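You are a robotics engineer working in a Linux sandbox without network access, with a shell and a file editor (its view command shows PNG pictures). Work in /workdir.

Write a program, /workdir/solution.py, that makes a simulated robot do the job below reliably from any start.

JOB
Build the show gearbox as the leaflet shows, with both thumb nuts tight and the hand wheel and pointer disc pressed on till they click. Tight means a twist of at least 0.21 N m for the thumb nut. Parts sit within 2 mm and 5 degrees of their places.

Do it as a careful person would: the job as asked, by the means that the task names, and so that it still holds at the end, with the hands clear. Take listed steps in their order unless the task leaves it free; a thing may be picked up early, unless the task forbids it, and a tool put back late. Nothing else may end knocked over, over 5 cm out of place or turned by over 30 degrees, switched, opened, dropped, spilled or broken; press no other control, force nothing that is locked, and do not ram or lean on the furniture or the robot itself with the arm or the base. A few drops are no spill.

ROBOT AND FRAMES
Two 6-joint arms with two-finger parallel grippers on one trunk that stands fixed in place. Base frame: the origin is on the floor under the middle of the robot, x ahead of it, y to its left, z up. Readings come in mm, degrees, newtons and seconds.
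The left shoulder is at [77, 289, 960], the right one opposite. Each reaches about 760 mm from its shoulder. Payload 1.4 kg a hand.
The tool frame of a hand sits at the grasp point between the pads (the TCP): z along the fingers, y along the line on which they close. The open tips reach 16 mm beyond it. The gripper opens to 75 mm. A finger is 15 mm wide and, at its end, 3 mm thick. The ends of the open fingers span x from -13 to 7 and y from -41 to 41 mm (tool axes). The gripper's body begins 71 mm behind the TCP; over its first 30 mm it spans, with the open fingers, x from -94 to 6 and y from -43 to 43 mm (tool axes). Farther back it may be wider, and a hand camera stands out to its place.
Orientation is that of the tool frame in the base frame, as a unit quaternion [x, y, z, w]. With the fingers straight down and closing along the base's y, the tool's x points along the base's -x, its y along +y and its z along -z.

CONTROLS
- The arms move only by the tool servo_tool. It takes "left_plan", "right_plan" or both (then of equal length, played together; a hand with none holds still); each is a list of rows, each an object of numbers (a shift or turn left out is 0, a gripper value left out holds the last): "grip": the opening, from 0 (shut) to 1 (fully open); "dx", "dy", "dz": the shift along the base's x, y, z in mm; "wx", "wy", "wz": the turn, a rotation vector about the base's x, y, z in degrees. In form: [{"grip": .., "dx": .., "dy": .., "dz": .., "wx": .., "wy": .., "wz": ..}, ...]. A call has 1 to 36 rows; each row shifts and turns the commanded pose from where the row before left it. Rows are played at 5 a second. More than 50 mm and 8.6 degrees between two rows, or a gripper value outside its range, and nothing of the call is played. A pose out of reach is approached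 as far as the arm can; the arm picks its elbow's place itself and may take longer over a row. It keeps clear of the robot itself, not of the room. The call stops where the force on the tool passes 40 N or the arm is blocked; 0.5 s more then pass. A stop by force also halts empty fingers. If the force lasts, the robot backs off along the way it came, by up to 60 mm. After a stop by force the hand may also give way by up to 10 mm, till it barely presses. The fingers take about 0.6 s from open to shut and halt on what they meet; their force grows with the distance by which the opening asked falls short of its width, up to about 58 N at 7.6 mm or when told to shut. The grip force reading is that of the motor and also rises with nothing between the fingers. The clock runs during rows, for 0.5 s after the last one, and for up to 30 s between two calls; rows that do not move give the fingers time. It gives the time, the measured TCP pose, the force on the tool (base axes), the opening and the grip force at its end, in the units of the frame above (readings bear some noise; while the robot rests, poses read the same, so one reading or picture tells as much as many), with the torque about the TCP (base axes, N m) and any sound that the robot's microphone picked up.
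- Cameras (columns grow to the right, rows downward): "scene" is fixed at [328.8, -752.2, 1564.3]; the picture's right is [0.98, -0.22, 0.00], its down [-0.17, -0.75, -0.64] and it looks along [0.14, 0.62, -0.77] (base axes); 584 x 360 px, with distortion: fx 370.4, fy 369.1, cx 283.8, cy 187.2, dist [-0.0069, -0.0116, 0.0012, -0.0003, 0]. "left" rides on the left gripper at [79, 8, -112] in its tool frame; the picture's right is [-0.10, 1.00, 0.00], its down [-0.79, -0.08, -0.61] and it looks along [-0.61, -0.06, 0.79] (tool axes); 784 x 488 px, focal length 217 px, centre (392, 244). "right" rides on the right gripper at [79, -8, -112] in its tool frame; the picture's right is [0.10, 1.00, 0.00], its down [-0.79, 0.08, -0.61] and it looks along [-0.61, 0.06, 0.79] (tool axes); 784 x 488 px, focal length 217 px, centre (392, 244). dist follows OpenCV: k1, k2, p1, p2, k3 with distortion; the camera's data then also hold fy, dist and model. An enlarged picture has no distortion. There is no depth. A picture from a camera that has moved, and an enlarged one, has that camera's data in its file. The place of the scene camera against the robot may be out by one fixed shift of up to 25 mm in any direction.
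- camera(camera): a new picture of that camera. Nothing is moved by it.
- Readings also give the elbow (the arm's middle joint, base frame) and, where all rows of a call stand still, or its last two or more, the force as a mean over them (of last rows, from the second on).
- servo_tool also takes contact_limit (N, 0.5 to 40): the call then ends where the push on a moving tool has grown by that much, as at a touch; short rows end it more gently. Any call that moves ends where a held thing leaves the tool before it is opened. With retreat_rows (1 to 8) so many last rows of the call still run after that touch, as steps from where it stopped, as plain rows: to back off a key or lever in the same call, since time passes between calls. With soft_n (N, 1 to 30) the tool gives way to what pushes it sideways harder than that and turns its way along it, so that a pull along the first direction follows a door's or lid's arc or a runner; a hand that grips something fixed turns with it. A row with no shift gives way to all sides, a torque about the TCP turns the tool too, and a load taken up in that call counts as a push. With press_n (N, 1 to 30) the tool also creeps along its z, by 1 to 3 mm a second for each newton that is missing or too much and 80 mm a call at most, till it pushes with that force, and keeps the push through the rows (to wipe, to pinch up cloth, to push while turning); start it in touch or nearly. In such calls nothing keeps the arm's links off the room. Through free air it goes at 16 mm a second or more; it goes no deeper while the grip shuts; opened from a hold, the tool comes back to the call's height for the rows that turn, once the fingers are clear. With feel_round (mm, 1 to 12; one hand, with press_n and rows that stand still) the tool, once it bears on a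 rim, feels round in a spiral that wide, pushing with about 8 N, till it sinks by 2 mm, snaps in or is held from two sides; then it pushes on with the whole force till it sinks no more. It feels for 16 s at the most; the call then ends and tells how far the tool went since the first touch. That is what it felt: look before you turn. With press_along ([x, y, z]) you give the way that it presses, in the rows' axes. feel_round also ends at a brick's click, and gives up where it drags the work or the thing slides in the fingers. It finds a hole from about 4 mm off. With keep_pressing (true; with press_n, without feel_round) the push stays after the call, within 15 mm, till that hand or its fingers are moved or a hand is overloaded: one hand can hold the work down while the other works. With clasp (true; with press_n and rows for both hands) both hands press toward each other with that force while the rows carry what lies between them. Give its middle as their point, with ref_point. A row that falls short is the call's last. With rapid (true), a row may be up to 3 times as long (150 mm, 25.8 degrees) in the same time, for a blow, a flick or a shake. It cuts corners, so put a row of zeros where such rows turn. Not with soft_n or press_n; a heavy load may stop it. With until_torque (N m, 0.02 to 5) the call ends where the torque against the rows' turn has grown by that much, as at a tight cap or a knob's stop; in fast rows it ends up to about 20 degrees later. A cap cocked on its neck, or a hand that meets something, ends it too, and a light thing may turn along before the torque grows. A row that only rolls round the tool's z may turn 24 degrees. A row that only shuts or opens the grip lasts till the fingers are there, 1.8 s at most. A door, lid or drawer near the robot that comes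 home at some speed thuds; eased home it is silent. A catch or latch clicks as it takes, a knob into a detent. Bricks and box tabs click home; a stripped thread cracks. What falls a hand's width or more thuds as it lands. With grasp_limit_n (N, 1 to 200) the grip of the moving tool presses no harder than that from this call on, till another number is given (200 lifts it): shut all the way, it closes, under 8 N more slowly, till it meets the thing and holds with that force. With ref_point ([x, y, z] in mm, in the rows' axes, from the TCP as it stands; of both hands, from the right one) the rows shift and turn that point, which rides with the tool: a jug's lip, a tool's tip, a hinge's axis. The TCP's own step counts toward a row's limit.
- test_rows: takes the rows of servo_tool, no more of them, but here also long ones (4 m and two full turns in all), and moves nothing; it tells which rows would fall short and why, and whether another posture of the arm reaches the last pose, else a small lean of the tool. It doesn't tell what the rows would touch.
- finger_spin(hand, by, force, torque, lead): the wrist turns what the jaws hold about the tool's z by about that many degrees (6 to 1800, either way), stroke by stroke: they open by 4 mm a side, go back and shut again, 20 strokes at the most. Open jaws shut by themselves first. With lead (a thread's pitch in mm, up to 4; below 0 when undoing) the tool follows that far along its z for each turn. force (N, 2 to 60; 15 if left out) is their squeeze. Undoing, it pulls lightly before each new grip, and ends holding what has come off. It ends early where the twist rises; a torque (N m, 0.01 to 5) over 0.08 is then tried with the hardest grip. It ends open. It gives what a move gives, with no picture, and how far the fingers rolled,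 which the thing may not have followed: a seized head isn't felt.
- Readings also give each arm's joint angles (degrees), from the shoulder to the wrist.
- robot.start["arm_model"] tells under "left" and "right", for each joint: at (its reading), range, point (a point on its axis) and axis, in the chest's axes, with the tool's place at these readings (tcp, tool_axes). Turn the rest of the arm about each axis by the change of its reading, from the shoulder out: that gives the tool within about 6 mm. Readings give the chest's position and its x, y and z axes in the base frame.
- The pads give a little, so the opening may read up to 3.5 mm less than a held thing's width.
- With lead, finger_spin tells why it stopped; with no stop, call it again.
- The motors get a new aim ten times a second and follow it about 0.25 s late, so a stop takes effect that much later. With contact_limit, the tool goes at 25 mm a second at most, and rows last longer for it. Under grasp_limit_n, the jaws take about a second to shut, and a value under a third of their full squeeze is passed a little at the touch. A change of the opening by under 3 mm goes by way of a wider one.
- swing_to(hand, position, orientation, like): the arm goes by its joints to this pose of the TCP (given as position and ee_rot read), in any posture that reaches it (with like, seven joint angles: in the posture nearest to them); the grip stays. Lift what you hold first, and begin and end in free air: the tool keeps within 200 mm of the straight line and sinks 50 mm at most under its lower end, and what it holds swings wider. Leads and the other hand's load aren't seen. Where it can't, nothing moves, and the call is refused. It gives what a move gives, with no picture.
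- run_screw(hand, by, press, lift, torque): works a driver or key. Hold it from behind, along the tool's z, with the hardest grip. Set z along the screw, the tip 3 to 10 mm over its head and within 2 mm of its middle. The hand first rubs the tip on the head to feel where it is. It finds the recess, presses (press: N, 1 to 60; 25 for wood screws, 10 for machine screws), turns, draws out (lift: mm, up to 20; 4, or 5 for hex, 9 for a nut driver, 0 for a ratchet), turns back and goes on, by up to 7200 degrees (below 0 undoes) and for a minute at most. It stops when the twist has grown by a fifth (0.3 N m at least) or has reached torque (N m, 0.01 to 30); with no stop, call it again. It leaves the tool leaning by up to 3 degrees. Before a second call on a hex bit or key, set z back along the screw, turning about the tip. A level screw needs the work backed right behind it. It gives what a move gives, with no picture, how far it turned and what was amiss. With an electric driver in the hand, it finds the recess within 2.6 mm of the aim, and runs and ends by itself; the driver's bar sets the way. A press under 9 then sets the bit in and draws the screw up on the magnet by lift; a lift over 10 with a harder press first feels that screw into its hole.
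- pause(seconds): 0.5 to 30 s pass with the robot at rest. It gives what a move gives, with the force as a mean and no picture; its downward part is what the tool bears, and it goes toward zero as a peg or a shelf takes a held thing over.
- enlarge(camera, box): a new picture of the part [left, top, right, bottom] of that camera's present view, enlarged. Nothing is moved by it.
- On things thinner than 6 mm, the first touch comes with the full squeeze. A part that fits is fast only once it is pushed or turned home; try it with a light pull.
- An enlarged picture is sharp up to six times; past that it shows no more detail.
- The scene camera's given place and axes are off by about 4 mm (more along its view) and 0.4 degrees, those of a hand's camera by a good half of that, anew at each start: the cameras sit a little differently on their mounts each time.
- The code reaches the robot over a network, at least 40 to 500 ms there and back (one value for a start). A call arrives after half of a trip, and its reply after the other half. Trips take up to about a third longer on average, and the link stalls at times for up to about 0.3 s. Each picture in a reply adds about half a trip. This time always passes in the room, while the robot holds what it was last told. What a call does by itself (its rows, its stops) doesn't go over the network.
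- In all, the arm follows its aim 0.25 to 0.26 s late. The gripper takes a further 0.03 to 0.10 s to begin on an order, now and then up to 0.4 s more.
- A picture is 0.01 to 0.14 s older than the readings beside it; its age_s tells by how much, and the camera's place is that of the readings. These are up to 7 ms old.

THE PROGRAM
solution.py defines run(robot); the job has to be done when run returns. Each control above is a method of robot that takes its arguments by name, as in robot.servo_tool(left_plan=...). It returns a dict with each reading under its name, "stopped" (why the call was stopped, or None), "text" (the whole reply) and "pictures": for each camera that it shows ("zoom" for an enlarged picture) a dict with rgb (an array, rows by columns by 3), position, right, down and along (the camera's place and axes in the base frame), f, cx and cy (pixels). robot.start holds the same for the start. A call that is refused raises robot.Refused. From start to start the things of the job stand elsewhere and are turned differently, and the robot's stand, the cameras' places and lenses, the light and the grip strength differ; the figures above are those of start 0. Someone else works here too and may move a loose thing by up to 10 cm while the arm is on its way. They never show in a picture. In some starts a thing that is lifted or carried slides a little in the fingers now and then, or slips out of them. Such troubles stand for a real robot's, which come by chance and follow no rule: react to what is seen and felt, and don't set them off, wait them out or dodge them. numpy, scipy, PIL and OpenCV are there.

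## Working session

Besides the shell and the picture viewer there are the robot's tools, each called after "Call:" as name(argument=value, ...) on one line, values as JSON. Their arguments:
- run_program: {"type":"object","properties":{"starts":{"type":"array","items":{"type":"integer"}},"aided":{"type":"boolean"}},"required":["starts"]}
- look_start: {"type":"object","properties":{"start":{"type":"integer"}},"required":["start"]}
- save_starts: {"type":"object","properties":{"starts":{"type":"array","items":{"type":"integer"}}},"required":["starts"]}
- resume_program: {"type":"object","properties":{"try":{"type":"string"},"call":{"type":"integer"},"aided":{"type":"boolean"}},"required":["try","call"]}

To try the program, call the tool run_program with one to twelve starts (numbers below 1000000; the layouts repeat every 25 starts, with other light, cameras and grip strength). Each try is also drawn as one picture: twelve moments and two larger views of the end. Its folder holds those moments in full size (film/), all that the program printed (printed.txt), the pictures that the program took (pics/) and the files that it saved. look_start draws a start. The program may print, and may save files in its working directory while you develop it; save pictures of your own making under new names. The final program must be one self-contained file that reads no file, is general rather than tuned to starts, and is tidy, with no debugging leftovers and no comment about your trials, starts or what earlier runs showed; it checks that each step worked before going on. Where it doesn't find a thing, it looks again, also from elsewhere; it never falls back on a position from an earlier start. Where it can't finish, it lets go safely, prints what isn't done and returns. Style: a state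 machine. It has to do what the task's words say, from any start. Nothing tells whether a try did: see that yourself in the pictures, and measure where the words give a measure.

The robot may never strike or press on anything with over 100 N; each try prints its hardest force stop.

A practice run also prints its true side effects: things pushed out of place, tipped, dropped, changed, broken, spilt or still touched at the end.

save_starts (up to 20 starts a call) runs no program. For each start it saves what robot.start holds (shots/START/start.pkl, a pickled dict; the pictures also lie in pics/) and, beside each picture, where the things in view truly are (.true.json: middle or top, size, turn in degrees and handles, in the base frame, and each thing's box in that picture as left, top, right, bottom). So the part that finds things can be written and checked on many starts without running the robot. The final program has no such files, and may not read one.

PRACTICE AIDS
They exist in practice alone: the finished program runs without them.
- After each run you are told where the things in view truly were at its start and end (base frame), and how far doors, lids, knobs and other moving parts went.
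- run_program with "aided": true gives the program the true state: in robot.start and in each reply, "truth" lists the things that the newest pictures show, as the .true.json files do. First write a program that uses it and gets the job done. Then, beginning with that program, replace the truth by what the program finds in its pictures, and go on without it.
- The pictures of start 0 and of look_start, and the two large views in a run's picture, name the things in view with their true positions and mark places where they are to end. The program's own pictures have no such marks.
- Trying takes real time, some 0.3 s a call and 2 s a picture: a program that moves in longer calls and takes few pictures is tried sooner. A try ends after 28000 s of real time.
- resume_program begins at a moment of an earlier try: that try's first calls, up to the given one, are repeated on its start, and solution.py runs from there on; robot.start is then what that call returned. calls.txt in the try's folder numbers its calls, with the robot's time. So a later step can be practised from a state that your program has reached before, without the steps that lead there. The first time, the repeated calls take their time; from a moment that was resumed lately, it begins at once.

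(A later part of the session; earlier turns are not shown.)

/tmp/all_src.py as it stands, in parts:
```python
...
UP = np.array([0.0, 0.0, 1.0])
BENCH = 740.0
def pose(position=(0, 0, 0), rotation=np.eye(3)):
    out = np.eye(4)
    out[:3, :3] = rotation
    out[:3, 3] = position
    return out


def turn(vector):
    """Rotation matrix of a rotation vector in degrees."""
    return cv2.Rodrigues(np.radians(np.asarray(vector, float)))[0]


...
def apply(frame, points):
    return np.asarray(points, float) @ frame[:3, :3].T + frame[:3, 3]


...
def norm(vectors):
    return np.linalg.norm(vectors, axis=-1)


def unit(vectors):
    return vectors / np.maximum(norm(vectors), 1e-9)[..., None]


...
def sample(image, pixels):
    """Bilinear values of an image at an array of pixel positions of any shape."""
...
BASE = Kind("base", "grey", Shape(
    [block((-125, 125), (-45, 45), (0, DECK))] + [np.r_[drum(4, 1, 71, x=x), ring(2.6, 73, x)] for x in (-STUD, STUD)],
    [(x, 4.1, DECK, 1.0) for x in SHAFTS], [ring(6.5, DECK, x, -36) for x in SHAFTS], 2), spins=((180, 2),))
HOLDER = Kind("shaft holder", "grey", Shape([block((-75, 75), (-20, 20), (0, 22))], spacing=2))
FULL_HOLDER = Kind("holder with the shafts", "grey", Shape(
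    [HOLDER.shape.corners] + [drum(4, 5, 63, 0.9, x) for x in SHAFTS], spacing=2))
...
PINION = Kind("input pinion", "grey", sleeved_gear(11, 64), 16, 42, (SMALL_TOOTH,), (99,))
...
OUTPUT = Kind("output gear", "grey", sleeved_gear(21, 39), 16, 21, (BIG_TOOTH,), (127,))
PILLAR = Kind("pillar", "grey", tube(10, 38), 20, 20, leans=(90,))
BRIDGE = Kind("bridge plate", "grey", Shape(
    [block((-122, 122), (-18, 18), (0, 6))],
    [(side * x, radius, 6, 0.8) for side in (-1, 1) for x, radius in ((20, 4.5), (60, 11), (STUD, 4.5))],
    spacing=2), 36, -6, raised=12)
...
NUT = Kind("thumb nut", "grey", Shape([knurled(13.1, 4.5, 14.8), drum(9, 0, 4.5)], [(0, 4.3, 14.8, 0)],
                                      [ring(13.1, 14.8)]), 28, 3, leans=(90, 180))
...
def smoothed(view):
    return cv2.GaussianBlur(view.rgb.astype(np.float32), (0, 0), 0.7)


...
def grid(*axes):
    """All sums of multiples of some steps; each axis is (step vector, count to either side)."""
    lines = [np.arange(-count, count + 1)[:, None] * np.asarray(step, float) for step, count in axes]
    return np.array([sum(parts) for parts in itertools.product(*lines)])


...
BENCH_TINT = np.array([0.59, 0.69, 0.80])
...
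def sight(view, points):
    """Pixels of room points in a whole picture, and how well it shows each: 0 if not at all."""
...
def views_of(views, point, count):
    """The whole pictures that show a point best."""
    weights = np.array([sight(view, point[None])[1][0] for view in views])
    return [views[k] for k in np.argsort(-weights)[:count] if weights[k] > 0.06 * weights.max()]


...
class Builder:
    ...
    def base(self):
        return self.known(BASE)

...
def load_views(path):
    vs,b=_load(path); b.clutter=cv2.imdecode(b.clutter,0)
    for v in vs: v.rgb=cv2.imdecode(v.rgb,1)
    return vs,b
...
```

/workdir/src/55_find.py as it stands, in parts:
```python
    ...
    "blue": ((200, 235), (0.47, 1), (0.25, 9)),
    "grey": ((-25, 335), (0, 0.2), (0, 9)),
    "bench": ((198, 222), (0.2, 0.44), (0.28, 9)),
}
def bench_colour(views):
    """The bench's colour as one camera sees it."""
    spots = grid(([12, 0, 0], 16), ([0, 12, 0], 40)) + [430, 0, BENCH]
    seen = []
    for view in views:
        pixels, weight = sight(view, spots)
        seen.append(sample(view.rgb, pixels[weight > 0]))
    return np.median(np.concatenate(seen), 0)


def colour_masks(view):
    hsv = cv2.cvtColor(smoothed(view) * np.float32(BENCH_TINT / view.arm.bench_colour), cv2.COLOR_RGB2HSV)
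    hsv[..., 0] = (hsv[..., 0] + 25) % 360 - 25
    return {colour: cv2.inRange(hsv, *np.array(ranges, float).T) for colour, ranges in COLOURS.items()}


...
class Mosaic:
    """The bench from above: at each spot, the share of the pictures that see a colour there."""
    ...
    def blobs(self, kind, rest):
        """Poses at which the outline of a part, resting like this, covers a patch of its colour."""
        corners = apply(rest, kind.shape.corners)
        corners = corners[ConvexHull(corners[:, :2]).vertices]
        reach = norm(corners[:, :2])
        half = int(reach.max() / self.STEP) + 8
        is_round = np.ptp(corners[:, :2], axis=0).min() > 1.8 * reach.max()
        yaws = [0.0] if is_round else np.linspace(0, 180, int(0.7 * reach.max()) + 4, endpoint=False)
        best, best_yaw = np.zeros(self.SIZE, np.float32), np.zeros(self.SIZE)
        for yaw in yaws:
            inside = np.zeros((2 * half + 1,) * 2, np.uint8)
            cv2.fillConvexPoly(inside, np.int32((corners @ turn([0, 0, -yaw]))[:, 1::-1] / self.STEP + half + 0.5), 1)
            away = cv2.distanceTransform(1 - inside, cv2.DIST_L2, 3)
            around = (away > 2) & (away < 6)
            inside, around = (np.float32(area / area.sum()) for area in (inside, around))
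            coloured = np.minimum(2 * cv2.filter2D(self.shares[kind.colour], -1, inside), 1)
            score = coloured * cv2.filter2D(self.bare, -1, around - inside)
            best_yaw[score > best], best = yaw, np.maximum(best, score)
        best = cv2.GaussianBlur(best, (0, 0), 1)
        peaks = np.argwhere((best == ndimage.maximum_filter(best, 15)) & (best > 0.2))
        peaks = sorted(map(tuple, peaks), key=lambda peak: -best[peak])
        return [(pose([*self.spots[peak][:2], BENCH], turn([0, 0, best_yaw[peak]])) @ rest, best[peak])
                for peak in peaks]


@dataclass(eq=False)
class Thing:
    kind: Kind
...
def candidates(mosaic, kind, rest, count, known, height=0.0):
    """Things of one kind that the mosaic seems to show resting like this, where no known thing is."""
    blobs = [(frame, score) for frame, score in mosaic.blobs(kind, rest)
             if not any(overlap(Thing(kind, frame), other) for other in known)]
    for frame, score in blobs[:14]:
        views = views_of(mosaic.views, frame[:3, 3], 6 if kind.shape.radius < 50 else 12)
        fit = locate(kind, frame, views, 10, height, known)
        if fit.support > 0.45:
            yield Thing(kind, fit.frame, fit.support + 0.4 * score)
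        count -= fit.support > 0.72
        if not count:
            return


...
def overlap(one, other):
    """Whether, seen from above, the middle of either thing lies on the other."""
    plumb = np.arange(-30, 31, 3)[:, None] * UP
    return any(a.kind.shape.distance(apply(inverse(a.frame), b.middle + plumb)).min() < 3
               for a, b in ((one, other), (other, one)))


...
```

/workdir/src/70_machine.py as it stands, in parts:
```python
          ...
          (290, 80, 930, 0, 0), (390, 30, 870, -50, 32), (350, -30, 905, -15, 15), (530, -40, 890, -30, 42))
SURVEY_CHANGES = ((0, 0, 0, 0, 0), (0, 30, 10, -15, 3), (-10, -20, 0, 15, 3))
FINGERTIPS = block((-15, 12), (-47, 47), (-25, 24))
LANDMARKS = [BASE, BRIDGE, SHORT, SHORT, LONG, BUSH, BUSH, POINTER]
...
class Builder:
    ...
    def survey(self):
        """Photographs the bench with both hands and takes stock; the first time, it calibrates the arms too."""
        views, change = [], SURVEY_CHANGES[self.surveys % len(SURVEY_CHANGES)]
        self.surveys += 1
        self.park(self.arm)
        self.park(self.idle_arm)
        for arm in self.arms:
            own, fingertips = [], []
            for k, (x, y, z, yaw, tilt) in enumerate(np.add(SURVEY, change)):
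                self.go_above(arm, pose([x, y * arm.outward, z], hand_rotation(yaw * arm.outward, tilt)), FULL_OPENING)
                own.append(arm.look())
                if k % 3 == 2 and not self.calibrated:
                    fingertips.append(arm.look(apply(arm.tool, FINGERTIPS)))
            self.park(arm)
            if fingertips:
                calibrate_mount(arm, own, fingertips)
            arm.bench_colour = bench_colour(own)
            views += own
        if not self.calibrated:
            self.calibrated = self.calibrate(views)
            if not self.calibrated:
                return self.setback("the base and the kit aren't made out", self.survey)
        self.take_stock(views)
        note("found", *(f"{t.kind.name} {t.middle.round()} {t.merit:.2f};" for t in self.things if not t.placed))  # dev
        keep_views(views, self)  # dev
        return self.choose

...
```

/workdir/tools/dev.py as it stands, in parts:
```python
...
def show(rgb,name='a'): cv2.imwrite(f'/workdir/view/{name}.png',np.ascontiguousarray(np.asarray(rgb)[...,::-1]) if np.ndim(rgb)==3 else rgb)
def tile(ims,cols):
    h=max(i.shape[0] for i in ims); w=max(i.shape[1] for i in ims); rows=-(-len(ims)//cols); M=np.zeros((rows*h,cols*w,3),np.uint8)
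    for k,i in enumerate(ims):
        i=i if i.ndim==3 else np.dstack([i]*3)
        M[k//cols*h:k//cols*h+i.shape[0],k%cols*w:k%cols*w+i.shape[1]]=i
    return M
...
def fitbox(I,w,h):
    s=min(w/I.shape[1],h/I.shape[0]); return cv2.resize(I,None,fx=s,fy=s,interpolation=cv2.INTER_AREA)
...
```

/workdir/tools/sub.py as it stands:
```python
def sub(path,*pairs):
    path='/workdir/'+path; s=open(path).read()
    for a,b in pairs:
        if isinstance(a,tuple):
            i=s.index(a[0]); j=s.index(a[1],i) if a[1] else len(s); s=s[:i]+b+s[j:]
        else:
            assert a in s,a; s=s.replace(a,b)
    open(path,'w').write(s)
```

```bash
cd /workdir && cat > /tmp/t.py <<'EOF'
exec(open('/workdir/tools/dev.py').read())
def bench2(views):
    spots = grid(([12, 0, 0], 16), ([0, 12, 0], 40)) + [430, 0, BENCH]
    seen=np.concatenate([sample(smoothed(v), p[w>0]) for v in views for p,w in [sight(v,spots)]])
    c=np.median(seen,0)
    for k in range(4):
        d=norm(unit(seen)-unit(c)); c=np.median(seen[d<=np.quantile(d,0.4)],0)
    return c
for run in sys.argv[1:]:
    vs,b=load_views(sorted(glob.glob(f'runs/{run}/sv*.pkl'))[0]); out=[]
    for a in b.arms:
        W=[v for v in vs if v.arm is a]; c=bench2(W)
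        P={'base':apply(b.base.frame,grid(([8,0,0],11),([0,8,0],3))+[0,8,16]),'bench':apply(b.base.frame,np.r_[grid(([4,0,0],25))+[0,62,0],grid(([4,0,0],25))+[0,-62,0]])}
        out.append(f'{a.bench_colour} {c.round(1)}')
        for n,p in P.items():
            S=[];Wt=[]
            for v in W:
                hsv=cv2.cvtColor(smoothed(v)*np.float32(BENCH_TINT/c),cv2.COLOR_RGB2HSV); px,w=sight(v,p); S.append(sample(hsv,px)[w>0.3])
            S=np.concatenate(S); out.append(f'{n} h{np.median(S[:,0]):.0f} s{np.quantile(S[:,1],[.1,.5,.9])} v{np.quantile(S[:,2],[.1,.5,.9])}')
    print(run[4:],*out[:3],'\n        ',*out[3:],flush=True)
EOF
export OMP_NUM_THREADS=1; (python3 /tmp/t.py 021_start{4,6,7,11,12,13,14,15,16,17} > /tmp/a.txt &  python3 /tmp/t.py 022_start{100,101,102,103,105,108,109,110,113,116} > /tmp/b.txt; wait); cat /tmp/a.txt /tmp/b.txt
```

```text
start4 [110. 131. 153.] [110.9 132.8 156.5] base h293 s[0.02 0.03 0.05] v[0.37 0.4  0.48] bench h212 s[0.23 0.26 0.28] v[0.56 0.67 0.83] 
         [157. 173. 188.] [161.1 180.1 196.8] base h221 s[0.1  0.17 0.17] v[0.57 0.82 1.04] bench h213 s[0.21 0.25 0.3 ] v[0.55 0.71 0.77]
start6 [115. 130. 144.] [127.5 144.8 160.3] base h230 s[0.06 0.08 0.14] v[0.43 0.5  0.77] bench h213 s[0.21 0.29 0.31] v[0.31 0.73 0.8 ] 
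         [147. 155. 164.] [156.4 166.9 179.1] base h217 s[0.15 0.16 0.18] v[0.64 0.89 1.14] bench h213 s[0.24 0.27 0.28] v[0.64 0.74 0.83]
start7 [ 98. 118. 140.] [ 94.9 116.  139.2] base h238 s[0.04 0.08 0.11] v[0.45 0.58 0.95] bench h214 s[0.05 0.24 0.27] v[0.49 0.75 0.97] 
         [138. 157. 174.] [146.5 165.9 186.3] base h217 s[0.1  0.16 0.18] v[0.78 0.98 1.05] bench h214 s[0.06 0.23 0.27] v[0.7  0.81 0.94]
start11 [122. 146. 169.] [111.1 137.3 162.8] base h249 s[0.02 0.05 0.1 ] v[0.39 0.45 0.91] bench h212 s[0.22 0.25 0.28] v[0.59 0.76 0.86] 
         [156. 174. 192.] [160.4 180.9 199.7] base h219 s[0.15 0.18 0.18] v[0.7  0.91 1.02] bench h212 s[0.2  0.25 0.31] v[0.71 0.8  0.86]
start12 [119. 140. 161.] [114.6 139.  162.8] base h247 s[0.04 0.07 0.1 ] v[0.41 0.53 0.81] bench h213 s[0.2  0.25 0.29] v[0.5  0.81 0.91] 
         [141. 160. 178.] [150.4 172.2 194.1] base h218 s[0.08 0.18 0.2 ] v[0.63 0.85 1.05] bench h212 s[0.27 0.29 0.31] v[0.63 0.74 0.78]
start13 [101. 126. 149.] [ 99.1 124.9 149.7] base h240 s[0.03 0.07 0.09] v[0.43 0.63 1.05] bench h212 s[0.19 0.23 0.26] v[0.35 0.63 0.83] 
         [138. 160. 178.] [144.4 168.1 188.9] base h222 s[0.06 0.11 0.16] v[0.67 0.98 1.07] bench h213 s[0.22 0.26 0.29] v[0.42 0.72 0.8 ]
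start14 [132. 156. 179.] [125.7 149.9 175.2] base h265 s[0.03 0.05 0.07] v[0.29 0.3  0.4 ] bench h213 s[0.25 0.28 0.31] v[0.63 0.69 0.85] 
         [151. 169. 191.] [161.7 180.9 204.7] base h216 s[0.07 0.17 0.19] v[0.58 0.84 0.99] bench h212 s[0.22 0.27 0.32] v[0.64 0.74 0.81]
start15 [129. 149. 171.] [119.5 140.9 164.5] base h252 s[0.03 0.07 0.1 ] v[0.35 0.45 0.88] bench h214 s[0.23 0.27 0.29] v[0.69 0.76 0.84] 
         [145. 170. 198.] [153.1 179.4 209.9] base h216 s[0.08 0.16 0.18] v[0.68 0.91 0.97] bench h212 s[0.21 0.26 0.3 ] v[0.7  0.79 0.86]
start16 [67. 77. 85.] [67.6 79.3 88.6] base h242 s[0.03 0.05 0.11] v[0.41 0.54 0.94] bench h212 s[0.22 0.25 0.28] v[0.56 0.69 0.86] 
         [141. 161. 176.] [148.8 171.7 188. ] base h220 s[0.14 0.17 0.18] v[0.77 0.97 1.08] bench h213 s[0.22 0.26 0.28] v[0.65 0.78 0.84]
start17 [132. 144. 159.] [126.  140.4 157.2] base h255 s[0.02 0.05 0.11] v[0.4  0.46 0.84] bench h213 s[0.15 0.25 0.27] v[0.53 0.76 0.88] 
         [164. 177. 191.] [170.2 185.5 203.3] base h217 s[0.17 0.18 0.19] v[0.65 0.84 0.96] bench h212 s[0.19 0.26 0.3 ] v[0.64 0.71 0.78]
start100 [113. 122. 136.] [109.7 120.5 136.1] base h291 s[0.02 0.04 0.07] v[0.37 0.39 0.51] bench h213 s[0.25 0.26 0.28] v[0.63 0.7  0.78] 
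         [140. 156. 173.] [137.8 156.5 175.2] base h221 s[0.06 0.15 0.17] v[0.6  0.86 1.16] bench h213 s[0.21 0.25 0.29] v[0.62 0.76 0.83]
start101 [176. 198. 225.] [177.9 203.1 232.3] base h252 s[0.05 0.06 0.08] v[0.33 0.36 0.45] bench h214 s[0.12 0.28 0.3 ] v[0.49 0.68 0.71] 
         [176. 189. 211.] [181.5 197.3 223.4] base h218 s[0.09 0.15 0.17] v[0.57 0.85 0.91] bench h213 s[0.2  0.25 0.3 ] v[0.45 0.71 0.78]
start102 [149. 171. 189.] [136.7 162.1 183.4] base h247 s[0.04 0.06 0.11] v[0.41 0.49 0.84] bench h213 s[0.22 0.27 0.29] v[0.7  0.77 0.84] 
         [145. 165. 177.] [150.4 171.  186.3] base h217 s[0.16 0.18 0.2 ] v[0.65 0.81 0.96] bench h212 s[0.22 0.26 0.31] v[0.59 0.73 0.82]
start103 [110.5 125.  143. ] [116.5 132.5 153.7] base h252 s[0.02 0.04 0.13] v[0.44 0.51 0.73] bench h212 s[0.24 0.26 0.28] v[0.58 0.69 0.81] 
         [128. 144. 162.] [127.4 144.8 163.8] base h221 s[0.13 0.18 0.18] v[0.7  0.95 1.13] bench h212 s[0.24 0.26 0.28] v[0.62 0.78 0.88]
start105 [120. 143. 175.] [114.8 138.4 172.5] base h259 s[0.04 0.05 0.11] v[0.47 0.56 0.66] bench h214 s[0.22 0.24 0.27] v[0.47 0.57 0.67] 
         [124. 147. 178.] [128.4 154.  187.4] base h222 s[0.01 0.12 0.16] v[0.47 0.87 1.09] bench h214 s[0.25 0.27 0.31] v[0.53 0.72 0.8 ]
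start108 [115. 134. 151.] [110.5 130.9 150.5] base h229 s[0.04 0.09 0.11] v[0.39 0.63 0.9 ] bench h212 s[0.22 0.25 0.28] v[0.63 0.74 0.83] 
         [139. 161. 180.] [141.  164.1 184.7] base h218 s[0.14 0.17 0.17] v[0.8  0.99 1.09] bench h212 s[0.21 0.26 0.28] v[0.72 0.81 0.87]
start109 [145. 121. 117.] [144.5 122.8 119.5] base h293 s[0.05 0.06 0.11] v[0.35 0.38 0.45] bench h216 s[0.19 0.23 0.26] v[0.54 0.65 0.73] 
         [149. 174. 197.] [156.8 183.8 207.8] base h222 s[0.02 0.16 0.18] v[0.5  0.77 0.98] bench h215 s[0.06 0.24 0.29] v[0.46 0.67 0.74]
start110 [129. 148. 170.] [127.5 146.8 171.1] base h243 s[0.04 0.07 0.12] v[0.34 0.39 0.82] bench h214 s[0.25 0.28 0.31] v[0.57 0.71 0.82] 
         [143. 168. 198.] [147.5 173.7 205.4] base h218 s[0.12 0.18 0.19] v[0.68 0.88 0.97] bench h213 s[0.22 0.26 0.3 ] v[0.69 0.74 0.86]
start113 [118. 139. 167.] [114.  136.  166.4] base h238 s[0.04 0.08 0.11] v[0.51 0.62 0.97] bench h213 s[0.2  0.23 0.26] v[0.49 0.69 0.83] 
         [150. 173. 205.] [156.3 181.2 216.5] base h217 s[0.1  0.17 0.2 ] v[0.63 0.9  0.94] bench h214 s[0.26 0.29 0.32] v[0.51 0.65 0.79]
start116 [148. 166. 183.] [144.2 165.1 183.6] base h236 s[0.04 0.08 0.12] v[0.47 0.64 0.92] bench h213 s[0.23 0.26 0.29] v[0.64 0.77 0.87] 
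         [164. 183. 198.] [173.7 194.3 212. ] base h217 s[0.15 0.18 0.19] v[0.71 0.87 0.95] bench h212 s[0.21 0.26 0.29] v[0.66 0.74 0.8 ]
```

```bash
cd /workdir && cat > /tmp/e.py <<'EOF'
exec(open('/workdir/tools/sub.py').read())
sub('src/55_find.py',(('    """The bench\'s colour as one camera sees it."""','def colour_masks'),'''    """The bench's colour as one camera sees it: the commonest tint before the robot."""
    spots = grid(([12, 0, 0], 16), ([0, 12, 0], 40)) + [430, 0, BENCH]
    sights = (sight(view, spots) for view in views)
    alike = seen = np.concatenate([sample(smoothed(view), pixels[weight > 0])
                                   for view, (pixels, weight) in zip(views, sights)])
    for _ in range(4):
        gaps = norm(unit(seen) - unit(np.median(alike, 0)))
        alike = seen[gaps <= np.quantile(gaps, 0.4)]
    return np.median(alike, 0)


'''),
('"grey": ((-25, 335), (0, 0.2), (0, 9))','"grey": ((-25, 335), (0, 0.205), (0, 9))'),('(0.2, 0.44), (0.28, 9))','(0.205, 0.44), (0.28, 9))'),
("""        best, best_yaw = np.zeros(self.SIZE, np.float32), np.zeros(self.SIZE)
""","""        best, best_yaw = np.zeros(self.SIZE, np.float32), np.zeros(self.SIZE)
        bare = self.shares["bench"] if kind is BASE else self.bare  # from some sides the shiny base looks like the bench
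"""),("cv2.filter2D(self.bare, -1, around - inside)","cv2.filter2D(bare, -1, around - inside)"),
(("        peaks = np.argwhere((best ==","@dataclass(eq=False)\nclass Thing"),'''        best[best < ndimage.maximum_filter(best, 15)] = 0
        while best.max() > 0.2:
            peak = np.unravel_index(best.argmax(), self.SIZE)
            yield pose([*self.spots[peak][:2], BENCH], turn([0, 0, best_yaw[peak]])) @ rest, best[peak]
            best[norm(self.spots - self.spots[peak]) < max(reach.max() / 2, 10)] = 0


'''),
('''        """Poses at which the outline of a part, resting like this, covers a patch of its colour."""''','''        """Poses at which the outline of a part, resting like this, covers a patch of its colour; the best first."""'''),
('''    blobs = [(frame, score) for frame, score in mosaic.blobs(kind, rest)
             if not any(overlap(Thing(kind, frame), other) for other in known)]
    for frame, score in blobs[:14]:''','''    blobs = ((frame, score) for frame, score in mosaic.blobs(kind, rest)
             if not any(overlap(Thing(kind, frame), other) for other in known))
    for frame, score in itertools.islice(blobs, 14):'''))
EOF
python3 /tmp/e.py
cat > /tmp/t.py <<'EOF'
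exec(open('/workdir/tools/dev.py').read())
note=lambda *a:0
for run in sys.argv[1:]:
    f=sorted(glob.glob(f'runs/{run}/sv*.pkl'))[0]
    vs,b=load_views(f); out=[]
    C=[bench_colour([v for v in vs if v.arm is a]) for a in b.arms]
    for d in (-0.04,0,0.04):
        for a,c in zip(b.arms,C): a.bench_colour=c*[1+d,1+d/2,1]
        m=Mosaic(vs,17); m9=Mosaic(vs,9); o=[]
        for kind in (BASE,BRIDGE,FULL_HOLDER,OUTPUT,NUT,PINION,PILLAR):
            T=[t for t in b.things if t.kind is (HOLDER if kind is FULL_HOLDER else kind)]
            big=kind.shape.radius>50; kn=[] if big else [t for t in b.things if t.kind.shape.radius>50]
            bl=list(itertools.islice((x for x in (m if big else m9).blobs(kind,pose(kind.raised*UP)) if not any(overlap(Thing(kind,x[0]),k) for k in kn)),30))
            for true in T:
                k=next((k for k,(fr,s) in enumerate(bl) if norm((fr-true.frame)[:2,3])<11),None)
                o.append('--' if k is None else f'{k}:{bl[k][1]:.1f}')
        out.append(' '.join(o))
    print(run[9:],' | '.join(out),flush=True)
EOF
export OMP_NUM_THREADS=1; (python3 /tmp/t.py 021_start{4,6,7,11,12,13,14,15,16,17} > /tmp/a.txt &  python3 /tmp/t.py 022_start{100,101,102,103,105,108,109,110,113,116} > /tmp/b.txt; wait); cat /tmp/a.txt /tmp/b.txt
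```

```text
4 0:0.7 0:0.6 0:0.7 0:0.9 0:0.9 1:0.9 0:0.9 11:0.5 1:0.9 | 0:0.9 0:0.9 3:0.8 0:0.8 1:0.8 2:0.8 0:0.9 3:0.8 2:0.8 | 0:0.9 0:0.9 3:0.7 0:0.8 1:0.8 2:0.8 0:0.9 2:0.8 3:0.7
6 0:0.7 0:0.8 1:0.8 0:0.9 1:0.9 2:0.8 0:0.9 2:0.8 4:0.7 | 0:0.8 0:0.9 1:0.8 0:0.9 1:0.8 2:0.7 0:0.9 3:0.7 5:0.6 | 0:0.7 0:0.9 1:0.8 0:0.8 1:0.8 2:0.7 0:0.8 3:0.7 7:0.6
7 0:0.8 0:0.9 2:0.8 0:0.9 2:0.8 0:0.8 0:0.9 1:0.8 2:0.7 | 0:0.9 0:0.9 3:0.8 0:0.9 1:0.8 2:0.8 0:0.9 2:0.8 3:0.7 | 0:0.8 0:0.9 3:0.8 0:0.8 1:0.8 2:0.7 0:0.9 3:0.7 4:0.7
11 0:0.7 0:0.8 2:0.7 0:0.9 1:0.8 2:0.8 0:0.9 3:0.7 2:0.7 | 0:0.9 0:0.9 2:0.8 0:0.8 1:0.8 2:0.8 0:0.9 3:0.7 4:0.7 | 0:0.7 0:0.9 0:0.8 0:0.7 1:0.7 2:0.7 0:0.9 3:0.7 4:0.6
12 0:0.7 0:0.9 2:0.7 0:0.9 1:0.8 2:0.7 0:0.9 2:0.8 3:0.7 | 0:0.8 0:0.9 2:0.7 0:0.8 1:0.8 2:0.7 0:0.9 4:0.7 3:0.7 | 0:0.6 0:0.9 4:0.7 0:0.7 1:0.7 5:0.5 0:0.8 4:0.7 3:0.7
13 0:0.7 0:0.7 1:0.6 0:0.9 1:0.8 0:0.8 3:0.6 2:0.8 3:0.7 | 0:0.9 0:0.9 0:0.9 0:0.8 1:0.8 2:0.8 0:0.9 2:0.8 3:0.7 | 0:0.9 0:0.9 0:0.8 0:0.8 1:0.8 2:0.7 0:0.9 2:0.7 4:0.6
14 0:0.8 0:0.9 2:0.7 0:0.9 1:0.8 3:0.7 0:0.9 2:0.8 3:0.7 | 0:0.8 0:0.9 1:0.8 0:0.9 1:0.8 5:0.6 0:0.9 1:0.8 4:0.7 | 0:0.7 0:0.9 1:0.8 0:0.9 2:0.7 7:0.5 0:0.8 2:0.7 10:0.6
15 0:0.8 0:0.8 2:0.7 0:0.9 0:0.8 1:0.8 0:0.8 2:0.8 3:0.7 | 0:0.8 0:0.9 2:0.7 0:0.8 1:0.8 2:0.7 0:0.8 2:0.8 3:0.7 | 0:0.7 0:0.9 4:0.7 0:0.8 1:0.7 3:0.7 0:0.8 2:0.7 8:0.5
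16 0:0.7 0:0.6 0:0.8 0:0.9 2:0.8 0:0.9 0:0.9 2:0.8 3:0.7 | 0:0.9 0:0.9 1:0.8 0:0.9 2:0.8 1:0.9 0:0.9 4:0.7 3:0.7 | 0:0.8 0:0.9 1:0.8 0:0.8 2:0.8 1:0.8 0:0.9 3:0.7 4:0.7
17 0:0.7 0:0.9 1:0.8 0:0.9 0:0.9 1:0.8 0:0.9 3:0.7 2:0.8 | 0:0.9 0:0.9 0:0.8 0:0.8 1:0.8 2:0.8 0:0.9 2:0.9 3:0.8 | 0:0.6 0:0.9 0:0.8 0:0.8 1:0.8 2:0.8 0:0.9 2:0.8 3:0.8
100 0:0.7 0:0.6 0:0.8 0:0.6 2:0.8 1:0.9 0:0.9 2:0.8 1:0.8 | 0:0.8 0:0.9 0:0.8 0:0.9 2:0.8 1:0.8 0:0.9 2:0.8 3:0.7 | 0:0.9 0:0.9 2:0.8 0:0.9 2:0.8 1:0.8 0:0.9 2:0.8 4:0.7
101 0:0.8 0:0.9 0:0.9 0:0.9 0:0.8 1:0.8 0:0.8 2:0.8 3:0.7 | 0:0.9 0:0.9 1:0.9 1:0.9 1:0.7 2:0.7 0:0.9 2:0.7 8:0.6 | 0:0.9 0:0.9 3:0.8 1:0.8 3:0.7 2:0.7 0:0.9 5:0.7 8:0.6
102 0:0.8 0:0.9 2:0.7 0:0.9 1:0.8 0:0.9 0:0.9 3:0.8 2:0.8 | 0:0.9 0:0.9 2:0.8 0:0.8 2:0.8 1:0.8 0:0.9 3:0.7 2:0.8 | 0:0.6 0:0.9 4:0.8 1:0.6 1:0.8 5:0.7 0:0.9 4:0.7 2:0.8
103 0:0.7 0:0.6 1:0.8 -- 1:0.8 0:0.9 0:0.9 -- 2:0.7 | 0:0.9 0:0.9 1:0.9 0:0.7 3:0.8 0:0.8 0:0.8 2:0.9 5:0.6 | 0:0.7 0:0.9 0:0.9 0:0.9 2:0.7 0:0.8 0:0.8 2:0.8 5:0.6
105 0:0.8 0:0.9 0:0.8 0:0.9 0:0.8 2:0.8 -- 1:0.8 2:0.8 | 0:0.9 0:0.9 0:0.8 0:0.9 1:0.8 0:0.9 7:0.5 2:0.8 3:0.7 | 0:0.9 0:0.9 1:0.8 0:0.8 1:0.8 0:0.8 8:0.6 2:0.7 6:0.6
108 0:0.7 0:0.8 1:0.7 0:0.9 0:0.9 1:0.8 -- 2:0.8 3:0.7 | 0:0.9 0:0.9 0:0.8 0:0.9 0:0.8 2:0.8 0:0.9 2:0.7 3:0.7 | 0:0.9 0:0.9 1:0.8 1:0.8 1:0.8 2:0.8 0:0.9 3:0.7 4:0.7
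109 0:0.7 0:0.9 2:0.8 0:0.9 2:0.8 1:0.8 0:0.9 3:0.7 2:0.7 | 0:0.8 0:0.9 3:0.8 0:0.9 1:0.8 2:0.8 0:0.9 2:0.8 3:0.7 | 0:0.7 0:0.9 3:0.8 0:0.8 3:0.8 2:0.8 0:0.9 2:0.8 3:0.7
110 0:0.8 0:0.9 2:0.8 0:0.8 2:0.8 1:0.8 0:0.9 3:0.8 2:0.8 | 0:0.9 0:0.9 0:0.8 0:0.8 2:0.8 1:0.8 0:0.9 4:0.7 3:0.7 | 0:0.7 0:0.9 1:0.8 0:0.7 2:0.7 1:0.8 0:0.8 4:0.7 3:0.7
113 0:0.7 0:0.7 0:0.8 0:0.9 0:0.9 1:0.8 0:0.7 2:0.8 3:0.7 | 0:0.9 0:0.9 0:0.9 0:0.8 1:0.8 2:0.8 0:0.9 2:0.7 4:0.7 | 0:0.7 0:0.9 0:0.8 0:0.6 2:0.5 1:0.6 0:0.9 2:0.7 3:0.6
116 0:0.8 0:0.8 0:0.8 0:0.9 2:0.8 1:0.9 0:0.9 3:0.7 2:0.7 | 0:0.9 0:0.9 2:0.8 0:0.8 2:0.7 1:0.8 0:0.9 4:0.6 3:0.6 | 0:0.7 0:0.9 2:0.8 0:0.8 2:0.7 1:0.8 0:0.8 4:0.6 3:0.6
```

```bash
cd /workdir && cat > /tmp/e.py <<'EOF'
exec(open('/workdir/tools/sub.py').read())
sub('src/70_machine.py',
("SURVEY_CHANGES = ((0, 0, 0, 0, 0), (0, 30, 10, -15, 3), (-10, -20, 0, 15, 3))\n",
"""# Surveys differ in turn: in these poses, and in where they draw the line between grey and the bench's pale blue.
SURVEY_CHANGES = (((0, 0, 0, 0, 0), (1.0, 1.0, 1.0)), ((0, 30, 10, -15, 3), (1.03, 1.015, 1.0)),
                  ((-10, -20, 0, 15, 3), (0.98, 0.99, 1.0)))
"""),
("        views, change = [], SURVEY_CHANGES[self.surveys % len(SURVEY_CHANGES)]\n","        views, (change, tint) = [], SURVEY_CHANGES[self.surveys % len(SURVEY_CHANGES)]\n"),
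("arm.bench_colour = bench_colour(own)","arm.bench_colour = bench_colour(own) * tint"))
EOF
python3 /tmp/e.py
for r in 103 105 108 100; do echo == $r; grep -n "INJECT drop \|SETBACK\|found" runs/022_start$r/notes.txt | tail -4 | cut -c1-900; done; ls runs/022_start{103,105,108,100}/sv*
```

```text
== 103
214:[416 1296s] found shaft holder [551. 192. 750.] 1.26; bridge plate [303. -66. 755.] 1.22; bush [ 386. -281.  747.] 1.33; pillar [ 296. -306.  759.] 1.29; hand wheel [ 609. -310.  760.] 1.26; pointer disc [ 473. -258.  750.] 1.26; bush [ 597. -227.  747.] 1.24; long spacer [311. 118. 753.] 1.23; thumb nut [662. 119. 747.] 1.22; blue double gear [ 402. -415.  752.] 1.21; yellow double gear [412. 291. 752.] 1.20; short spacer [488. 201. 746.] 1.20; thumb nut [ 664. -379.  747.] 1.20; pillar [566.  11. 759.] 1.19; short spacer [369. 222. 746.] 1.19; output gear [ 306. -423.  759.] 1.18; input pinion [593. 320. 772.] 1.09; bridge rest [303. -66. 746.] 0.00; shaft [693.  48. 745.] 0.98;
217:[416 1302s] SETBACK shaft no grasp reaches it
220:[466 1432s] found shaft holder [551. 192. 750.] 1.26; bridge plate [303. -66. 755.] 1.22; bush [ 386. -281.  747.] 1.33; pillar [ 296. -306.  759.] 1.29; hand wheel [ 609. -310.  760.] 1.26; pointer disc [ 473. -258.  750.] 1.26; bush [ 597. -227.  747.] 1.24; long spacer [311. 118. 753.] 1.23; thumb nut [662. 119. 747.] 1.22; blue double gear [ 402. -415.  752.] 1.21; yellow double gear [412. 291. 752.] 1.20; short spacer [488. 201. 746.] 1.20; thumb nut [ 664. -379.  747.] 1.20; pillar [566.  11. 759.] 1.19; short spacer [369. 222. 746.] 1.19; output gear [ 306. -423.  759.] 1.18; input pinion [593. 320. 772.] 1.09; bridge rest [303. -66. 746.] 0.00; shaft [693.  48. 745.] 0.98;
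223:[466 1437s] SETBACK shaft no grasp reaches it
== 105
208:[331 900s] found shaft holder [545.  27. 751.] 1.23; bridge plate [ 276. -211.  755.] 1.21; pointer disc [ 416. -568.  750.] 1.31; bush [ 286. -461.  747.] 1.28; bush [ 480. -469.  747.] 1.27; hand wheel [ 581. -451.  760.] 1.26; pillar [232. -38. 759.] 1.23; thumb nut [ 561. -291.  747.] 1.23; thumb nut [ 275. -395.  748.] 1.21; short spacer [281. -49. 746.] 1.20; long spacer [518. 186. 753.] 1.20; yellow double gear [435. 123. 752.] 1.18; pillar [408. -17. 759.] 1.17; output gear [ 253. -551.  759.] 1.16; blue double gear [ 416. -376.  752.] 1.15; short spacer [308.  13. 746.] 1.15; input pinion [ 207. -184.  772.] 1.03; bridge rest [ 276. -211.  746.] 0.00; shaft [625. 177. 744.] 0.83;
211:[331 904s] SETBACK shaft no grasp reaches it
214:[381 1010s] found shaft holder [545.  27. 751.] 1.23; bridge plate [ 276. -211.  755.] 1.21; pointer disc [ 416. -568.  750.] 1.31; bush [ 286. -461.  747.] 1.28; bush [ 480. -469.  747.] 1.27; hand wheel [ 581. -451.  760.] 1.26; pillar [232. -38. 759.] 1.23; thumb nut [ 561. -291.  747.] 1.23; thumb nut [ 275. -395.  748.] 1.21; short spacer [281. -49. 746.] 1.20; long spacer [518. 186. 753.] 1.20; yellow double gear [435. 123. 752.] 1.18; pillar [408. -17. 759.] 1.17; output gear [ 253. -551.  759.] 1.16; blue double gear [ 416. -376.  752.] 1.15; short spacer [308.  13. 746.] 1.15; input pinion [ 207. -184.  772.] 1.03; bridge rest [ 276. -211.  746.] 0.00; shaft [625. 177. 744.] 0.83;
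217:[381 1013s] SETBACK shaft no grasp reaches it
== 108
582:[731 2143s] found shaft holder [532. 217. 751.] 1.26; bush [ 424. -292.  747.] 1.30; bush [591. -90. 747.] 1.30; pointer disc [ 508. -228.  750.] 1.27; hand wheel [ 610. -300.  760.] 1.26; thumb nut [ 314. -170.  748.] 1.24; thumb nut [647. 197. 747.] 1.23; bridge rest [350.  47. 746.] 0.00; bridge plate [729. -98. 742.] 0.73;
585:[731 2145s] SETBACK bridge plate no grasp reaches it
588:[781 2259s] found shaft holder [532. 217. 751.] 1.26; bush [ 424. -292.  747.] 1.30; bush [591. -90. 747.] 1.30; pointer disc [ 508. -228.  750.] 1.27; hand wheel [ 610. -300.  760.] 1.26; thumb nut [ 314. -170.  748.] 1.24; thumb nut [647. 197. 747.] 1.23; bridge rest [350.  47. 746.] 0.00; bridge plate [729. -98. 742.] 0.73;
591:[781 2261s] SETBACK bridge plate no grasp reaches it
== 100
302:[457 1308s] found shaft holder [510. 118. 750.] 1.23; bridge plate [ 291. -218.  756.] 1.21; bush [344. -49. 747.] 1.28; bush [ 487. -376.  747.] 1.26; thumb nut [574. -69. 747.] 1.24; hand wheel [ 568. -539.  760.] 1.24; yellow double gear [399. 265. 752.] 1.23; pillar [ 472. -431.  759.] 1.22; pointer disc [ 495. -500.  750.] 1.21; pillar [ 461. -308.  759.] 1.21; output gear [ 334. -466.  760.] 1.19; thumb nut [ 625. -373.  747.] 1.18; short spacer [696. 109. 747.] 1.16; blue double gear [ 596. -141.  752.] 1.15; bridge rest [ 291. -218.  746.] 0.00; input pinion [ 806. -508.  753.] 0.81;
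305:[457 1320s] SETBACK input pinion no grasp reaches it
308:[507 1445s] found shaft holder [510. 118. 750.] 1.23; bridge plate [ 291. -218.  756.] 1.21; bush [344. -49. 747.] 1.28; bush [ 487. -376.  747.] 1.26; thumb nut [574. -69. 747.] 1.24; hand wheel [ 568. -539.  760.] 1.24; yellow double gear [399. 265. 752.] 1.23; pillar [ 472. -431.  759.] 1.22; pointer disc [ 495. -500.  750.] 1.21; pillar [ 461. -308.  759.] 1.21; output gear [ 334. -466.  760.] 1.19; thumb nut [ 625. -373.  747.] 1.18; short spacer [696. 109. 747.] 1.16; blue double gear [ 596. -141.  752.] 1.15; bridge rest [ 291. -218.  746.] 0.00; input pinion [ 806. -508.  753.] 0.81;
311:[507 1449s] SETBACK input pinion no grasp reaches it
runs/022_start100/sv0060.pkl
runs/022_start100/sv0234.pkl
runs/022_start100/sv0357.pkl
runs/022_start100/sv0407.pkl
runs/022_start100/sv0457.pkl
runs/022_start100/sv0507.pkl
runs/022_start103/sv0118.pkl
runs/022_start103/sv0235.pkl
runs/022_start103/sv0316.pkl
runs/022_start103/sv0366.pkl
runs/022_start103/sv0416.pkl
runs/022_start103/sv0466.pkl
runs/022_start105/sv0060.pkl
runs/022_start105/sv0231.pkl
runs/022_start105/sv0281.pkl
runs/022_start105/sv0331.pkl
runs/022_start105/sv0381.pkl
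runs/022_start108/sv0060.pkl
runs/022_start108/sv0414.pkl
runs/022_start108/sv0535.pkl
runs/022_start108/sv0631.pkl
runs/022_start108/sv0681.pkl
runs/022_start108/sv0731.pkl
runs/022_start108/sv0781.pkl
```

```bash
cd /workdir && for r in 103 105 108 100; do echo == $r; grep -n "INJECT drop " runs/022_start$r/notes.txt | tail -1; grep -n "candidate\|on its axis" runs/022_start$r/notes.txt | tail -7 | cut -c1-200; done; ls runs/022_start103 | grep -v "^sk\|^in\|^ck\|^sv"; cat runs/022_start103/printed.txt | tail -5
```

```text
== 103
144:[177 723s] INJECT drop shaft 6 14 [505.45 111.71 816.01]
152:[235 850s]   candidate shaft [501.53 634.11 743.91] 89.94 0.76
153:[235 850s]   candidate shaft [500.36 531.63 743.59] 90.25 0.75
154:[235 850s]   candidate shaft [694.24  72.59 768.92] 1.38 0.74
155:[235 850s]   candidate shaft [310.06 599.48 744.2 ] 90.08 0.73
156:[235 850s]   candidate shaft [465.14 552.67 743.65] 90.0 0.72
157:[235 850s]   candidate shaft [671.25 317.14 743.9 ] 89.87 0.71
158:[235 850s]   candidate shaft [ 799.38 -449.59  769.07] 0.05 0.65
== 105
180:[173 551s] INJECT drop shaft 3 14 [498.19  23.1  816.  ]
189:[231 682s]   candidate shaft [296.91 550.68 744.03] 90.12 0.72
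190:[231 682s]   candidate shaft [ 760.24 -513.36  744.08] 89.8 0.71
191:[231 682s]   candidate shaft [393.57 553.19 744.44] 89.88 0.71
192:[231 682s]   candidate shaft [281.8  566.54 768.82] 0.2 0.7
193:[231 682s]   candidate shaft [653.84 538.18 743.87] 89.37 0.7
194:[231 682s]   candidate shaft [394.07 492.86 743.5 ] 90.02 0.7
195:[231 682s]   candidate shaft [449.43 388.66 744.32] 90.17 0.66
== 108
561:[574 1792s] INJECT drop bridge plate 1 7 [348.74  45.42 822.28]
508:[535 1682s]   candidate pillar [745.57 629.42 749.98] 89.88 0.67
509:[535 1682s]   candidate pillar [711.24 179.09 749.68] 89.69 0.66
510:[535 1682s]   candidate pillar [335.06 614.35 749.73] 90.47 0.65
566:[631 1929s]   candidate bridge plate [728.5  -98.2  742.38] 2.81 0.73
567:[631 1929s]   candidate bridge plate [721.97  76.39 742.22] 1.48 0.7
568:[631 1929s]   candidate bridge plate [705.55  64.75 754.63] 1.05 0.68
569:[631 1929s]   candidate bridge plate [ 710.92 -101.87  754.35] 0.56 0.67
== 100
280:[300 915s] INJECT drop input pinion 6 10 [499.7  -23.21 826.97]
194:[234 780s]   candidate short spacer [ 518.78 -115.87  747.62] 90.14 0.88
195:[234 780s]   candidate short spacer [541.35 481.32 747.77] 90.1 0.58
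285:[357 1056s]   candidate input pinion [ 806.35 -507.78  752.84] 98.24 0.81
286:[357 1056s]   candidate input pinion [548.01 -24.9  752.47] 100.01 0.81
287:[357 1056s]   candidate input pinion [ 811.04 -491.74  752.99] 98.94 0.73
288:[357 1056s]   candidate input pinion [ 797.09 -531.43  771.98] 0.23 0.72
289:[357 1056s]   candidate input pinion [674.26 617.37 752.67] 98.28 0.71
calls.txt
film
film.png
notes.txt
pics
printed.txt
solution.py
shaft: no grasp reaches it
shaft: no grasp reaches it
shaft: no grasp reaches it
Not done: fit the shaft, fit the short spacer, fit the long spacer, fit the input pinion, fit the blue double gear, fit the yellow double gear, fit the short spacer, fit the output gear, fit the pillar, fit the pillar, fit the bridge plate, fit the bush, fit the bush, fit the thumb nut, tighten the thumb nut, fit the thumb nut, tighten the thumb nut, press on the hand wheel, press on the pointer disc.
steps done 3 real 1437 cpu 213 MB 316
```

```bash
cd /workdir && cat > /tmp/t.py <<'EOF'
exec(open('/workdir/tools/dev.py').read())
ims=[]
for run,a,c,p in (('022_start103','sv0118','sv0316',[505,100,750]),('022_start105','sv0060','sv0281',[498,15,750])):
    v0,b=load_views(f'runs/{run}/{a}.pkl'); v1,b=load_views(f'runs/{run}/{c}.pkl')
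    m0,m1=Mosaic(v0,9),Mosaic(v1,9)
    ims.append(np.uint8(255*np.dstack([m0.bare,m1.bare,m1.bare]))[::-1,::-1])
    ims.append(fitbox(views_of(v1,np.array(p,float),3)[0].rgb[::-1,::-1],700,440))
show(tile(ims,2))
EOF
python3 /tmp/t.py
```

```text
(no output)
```

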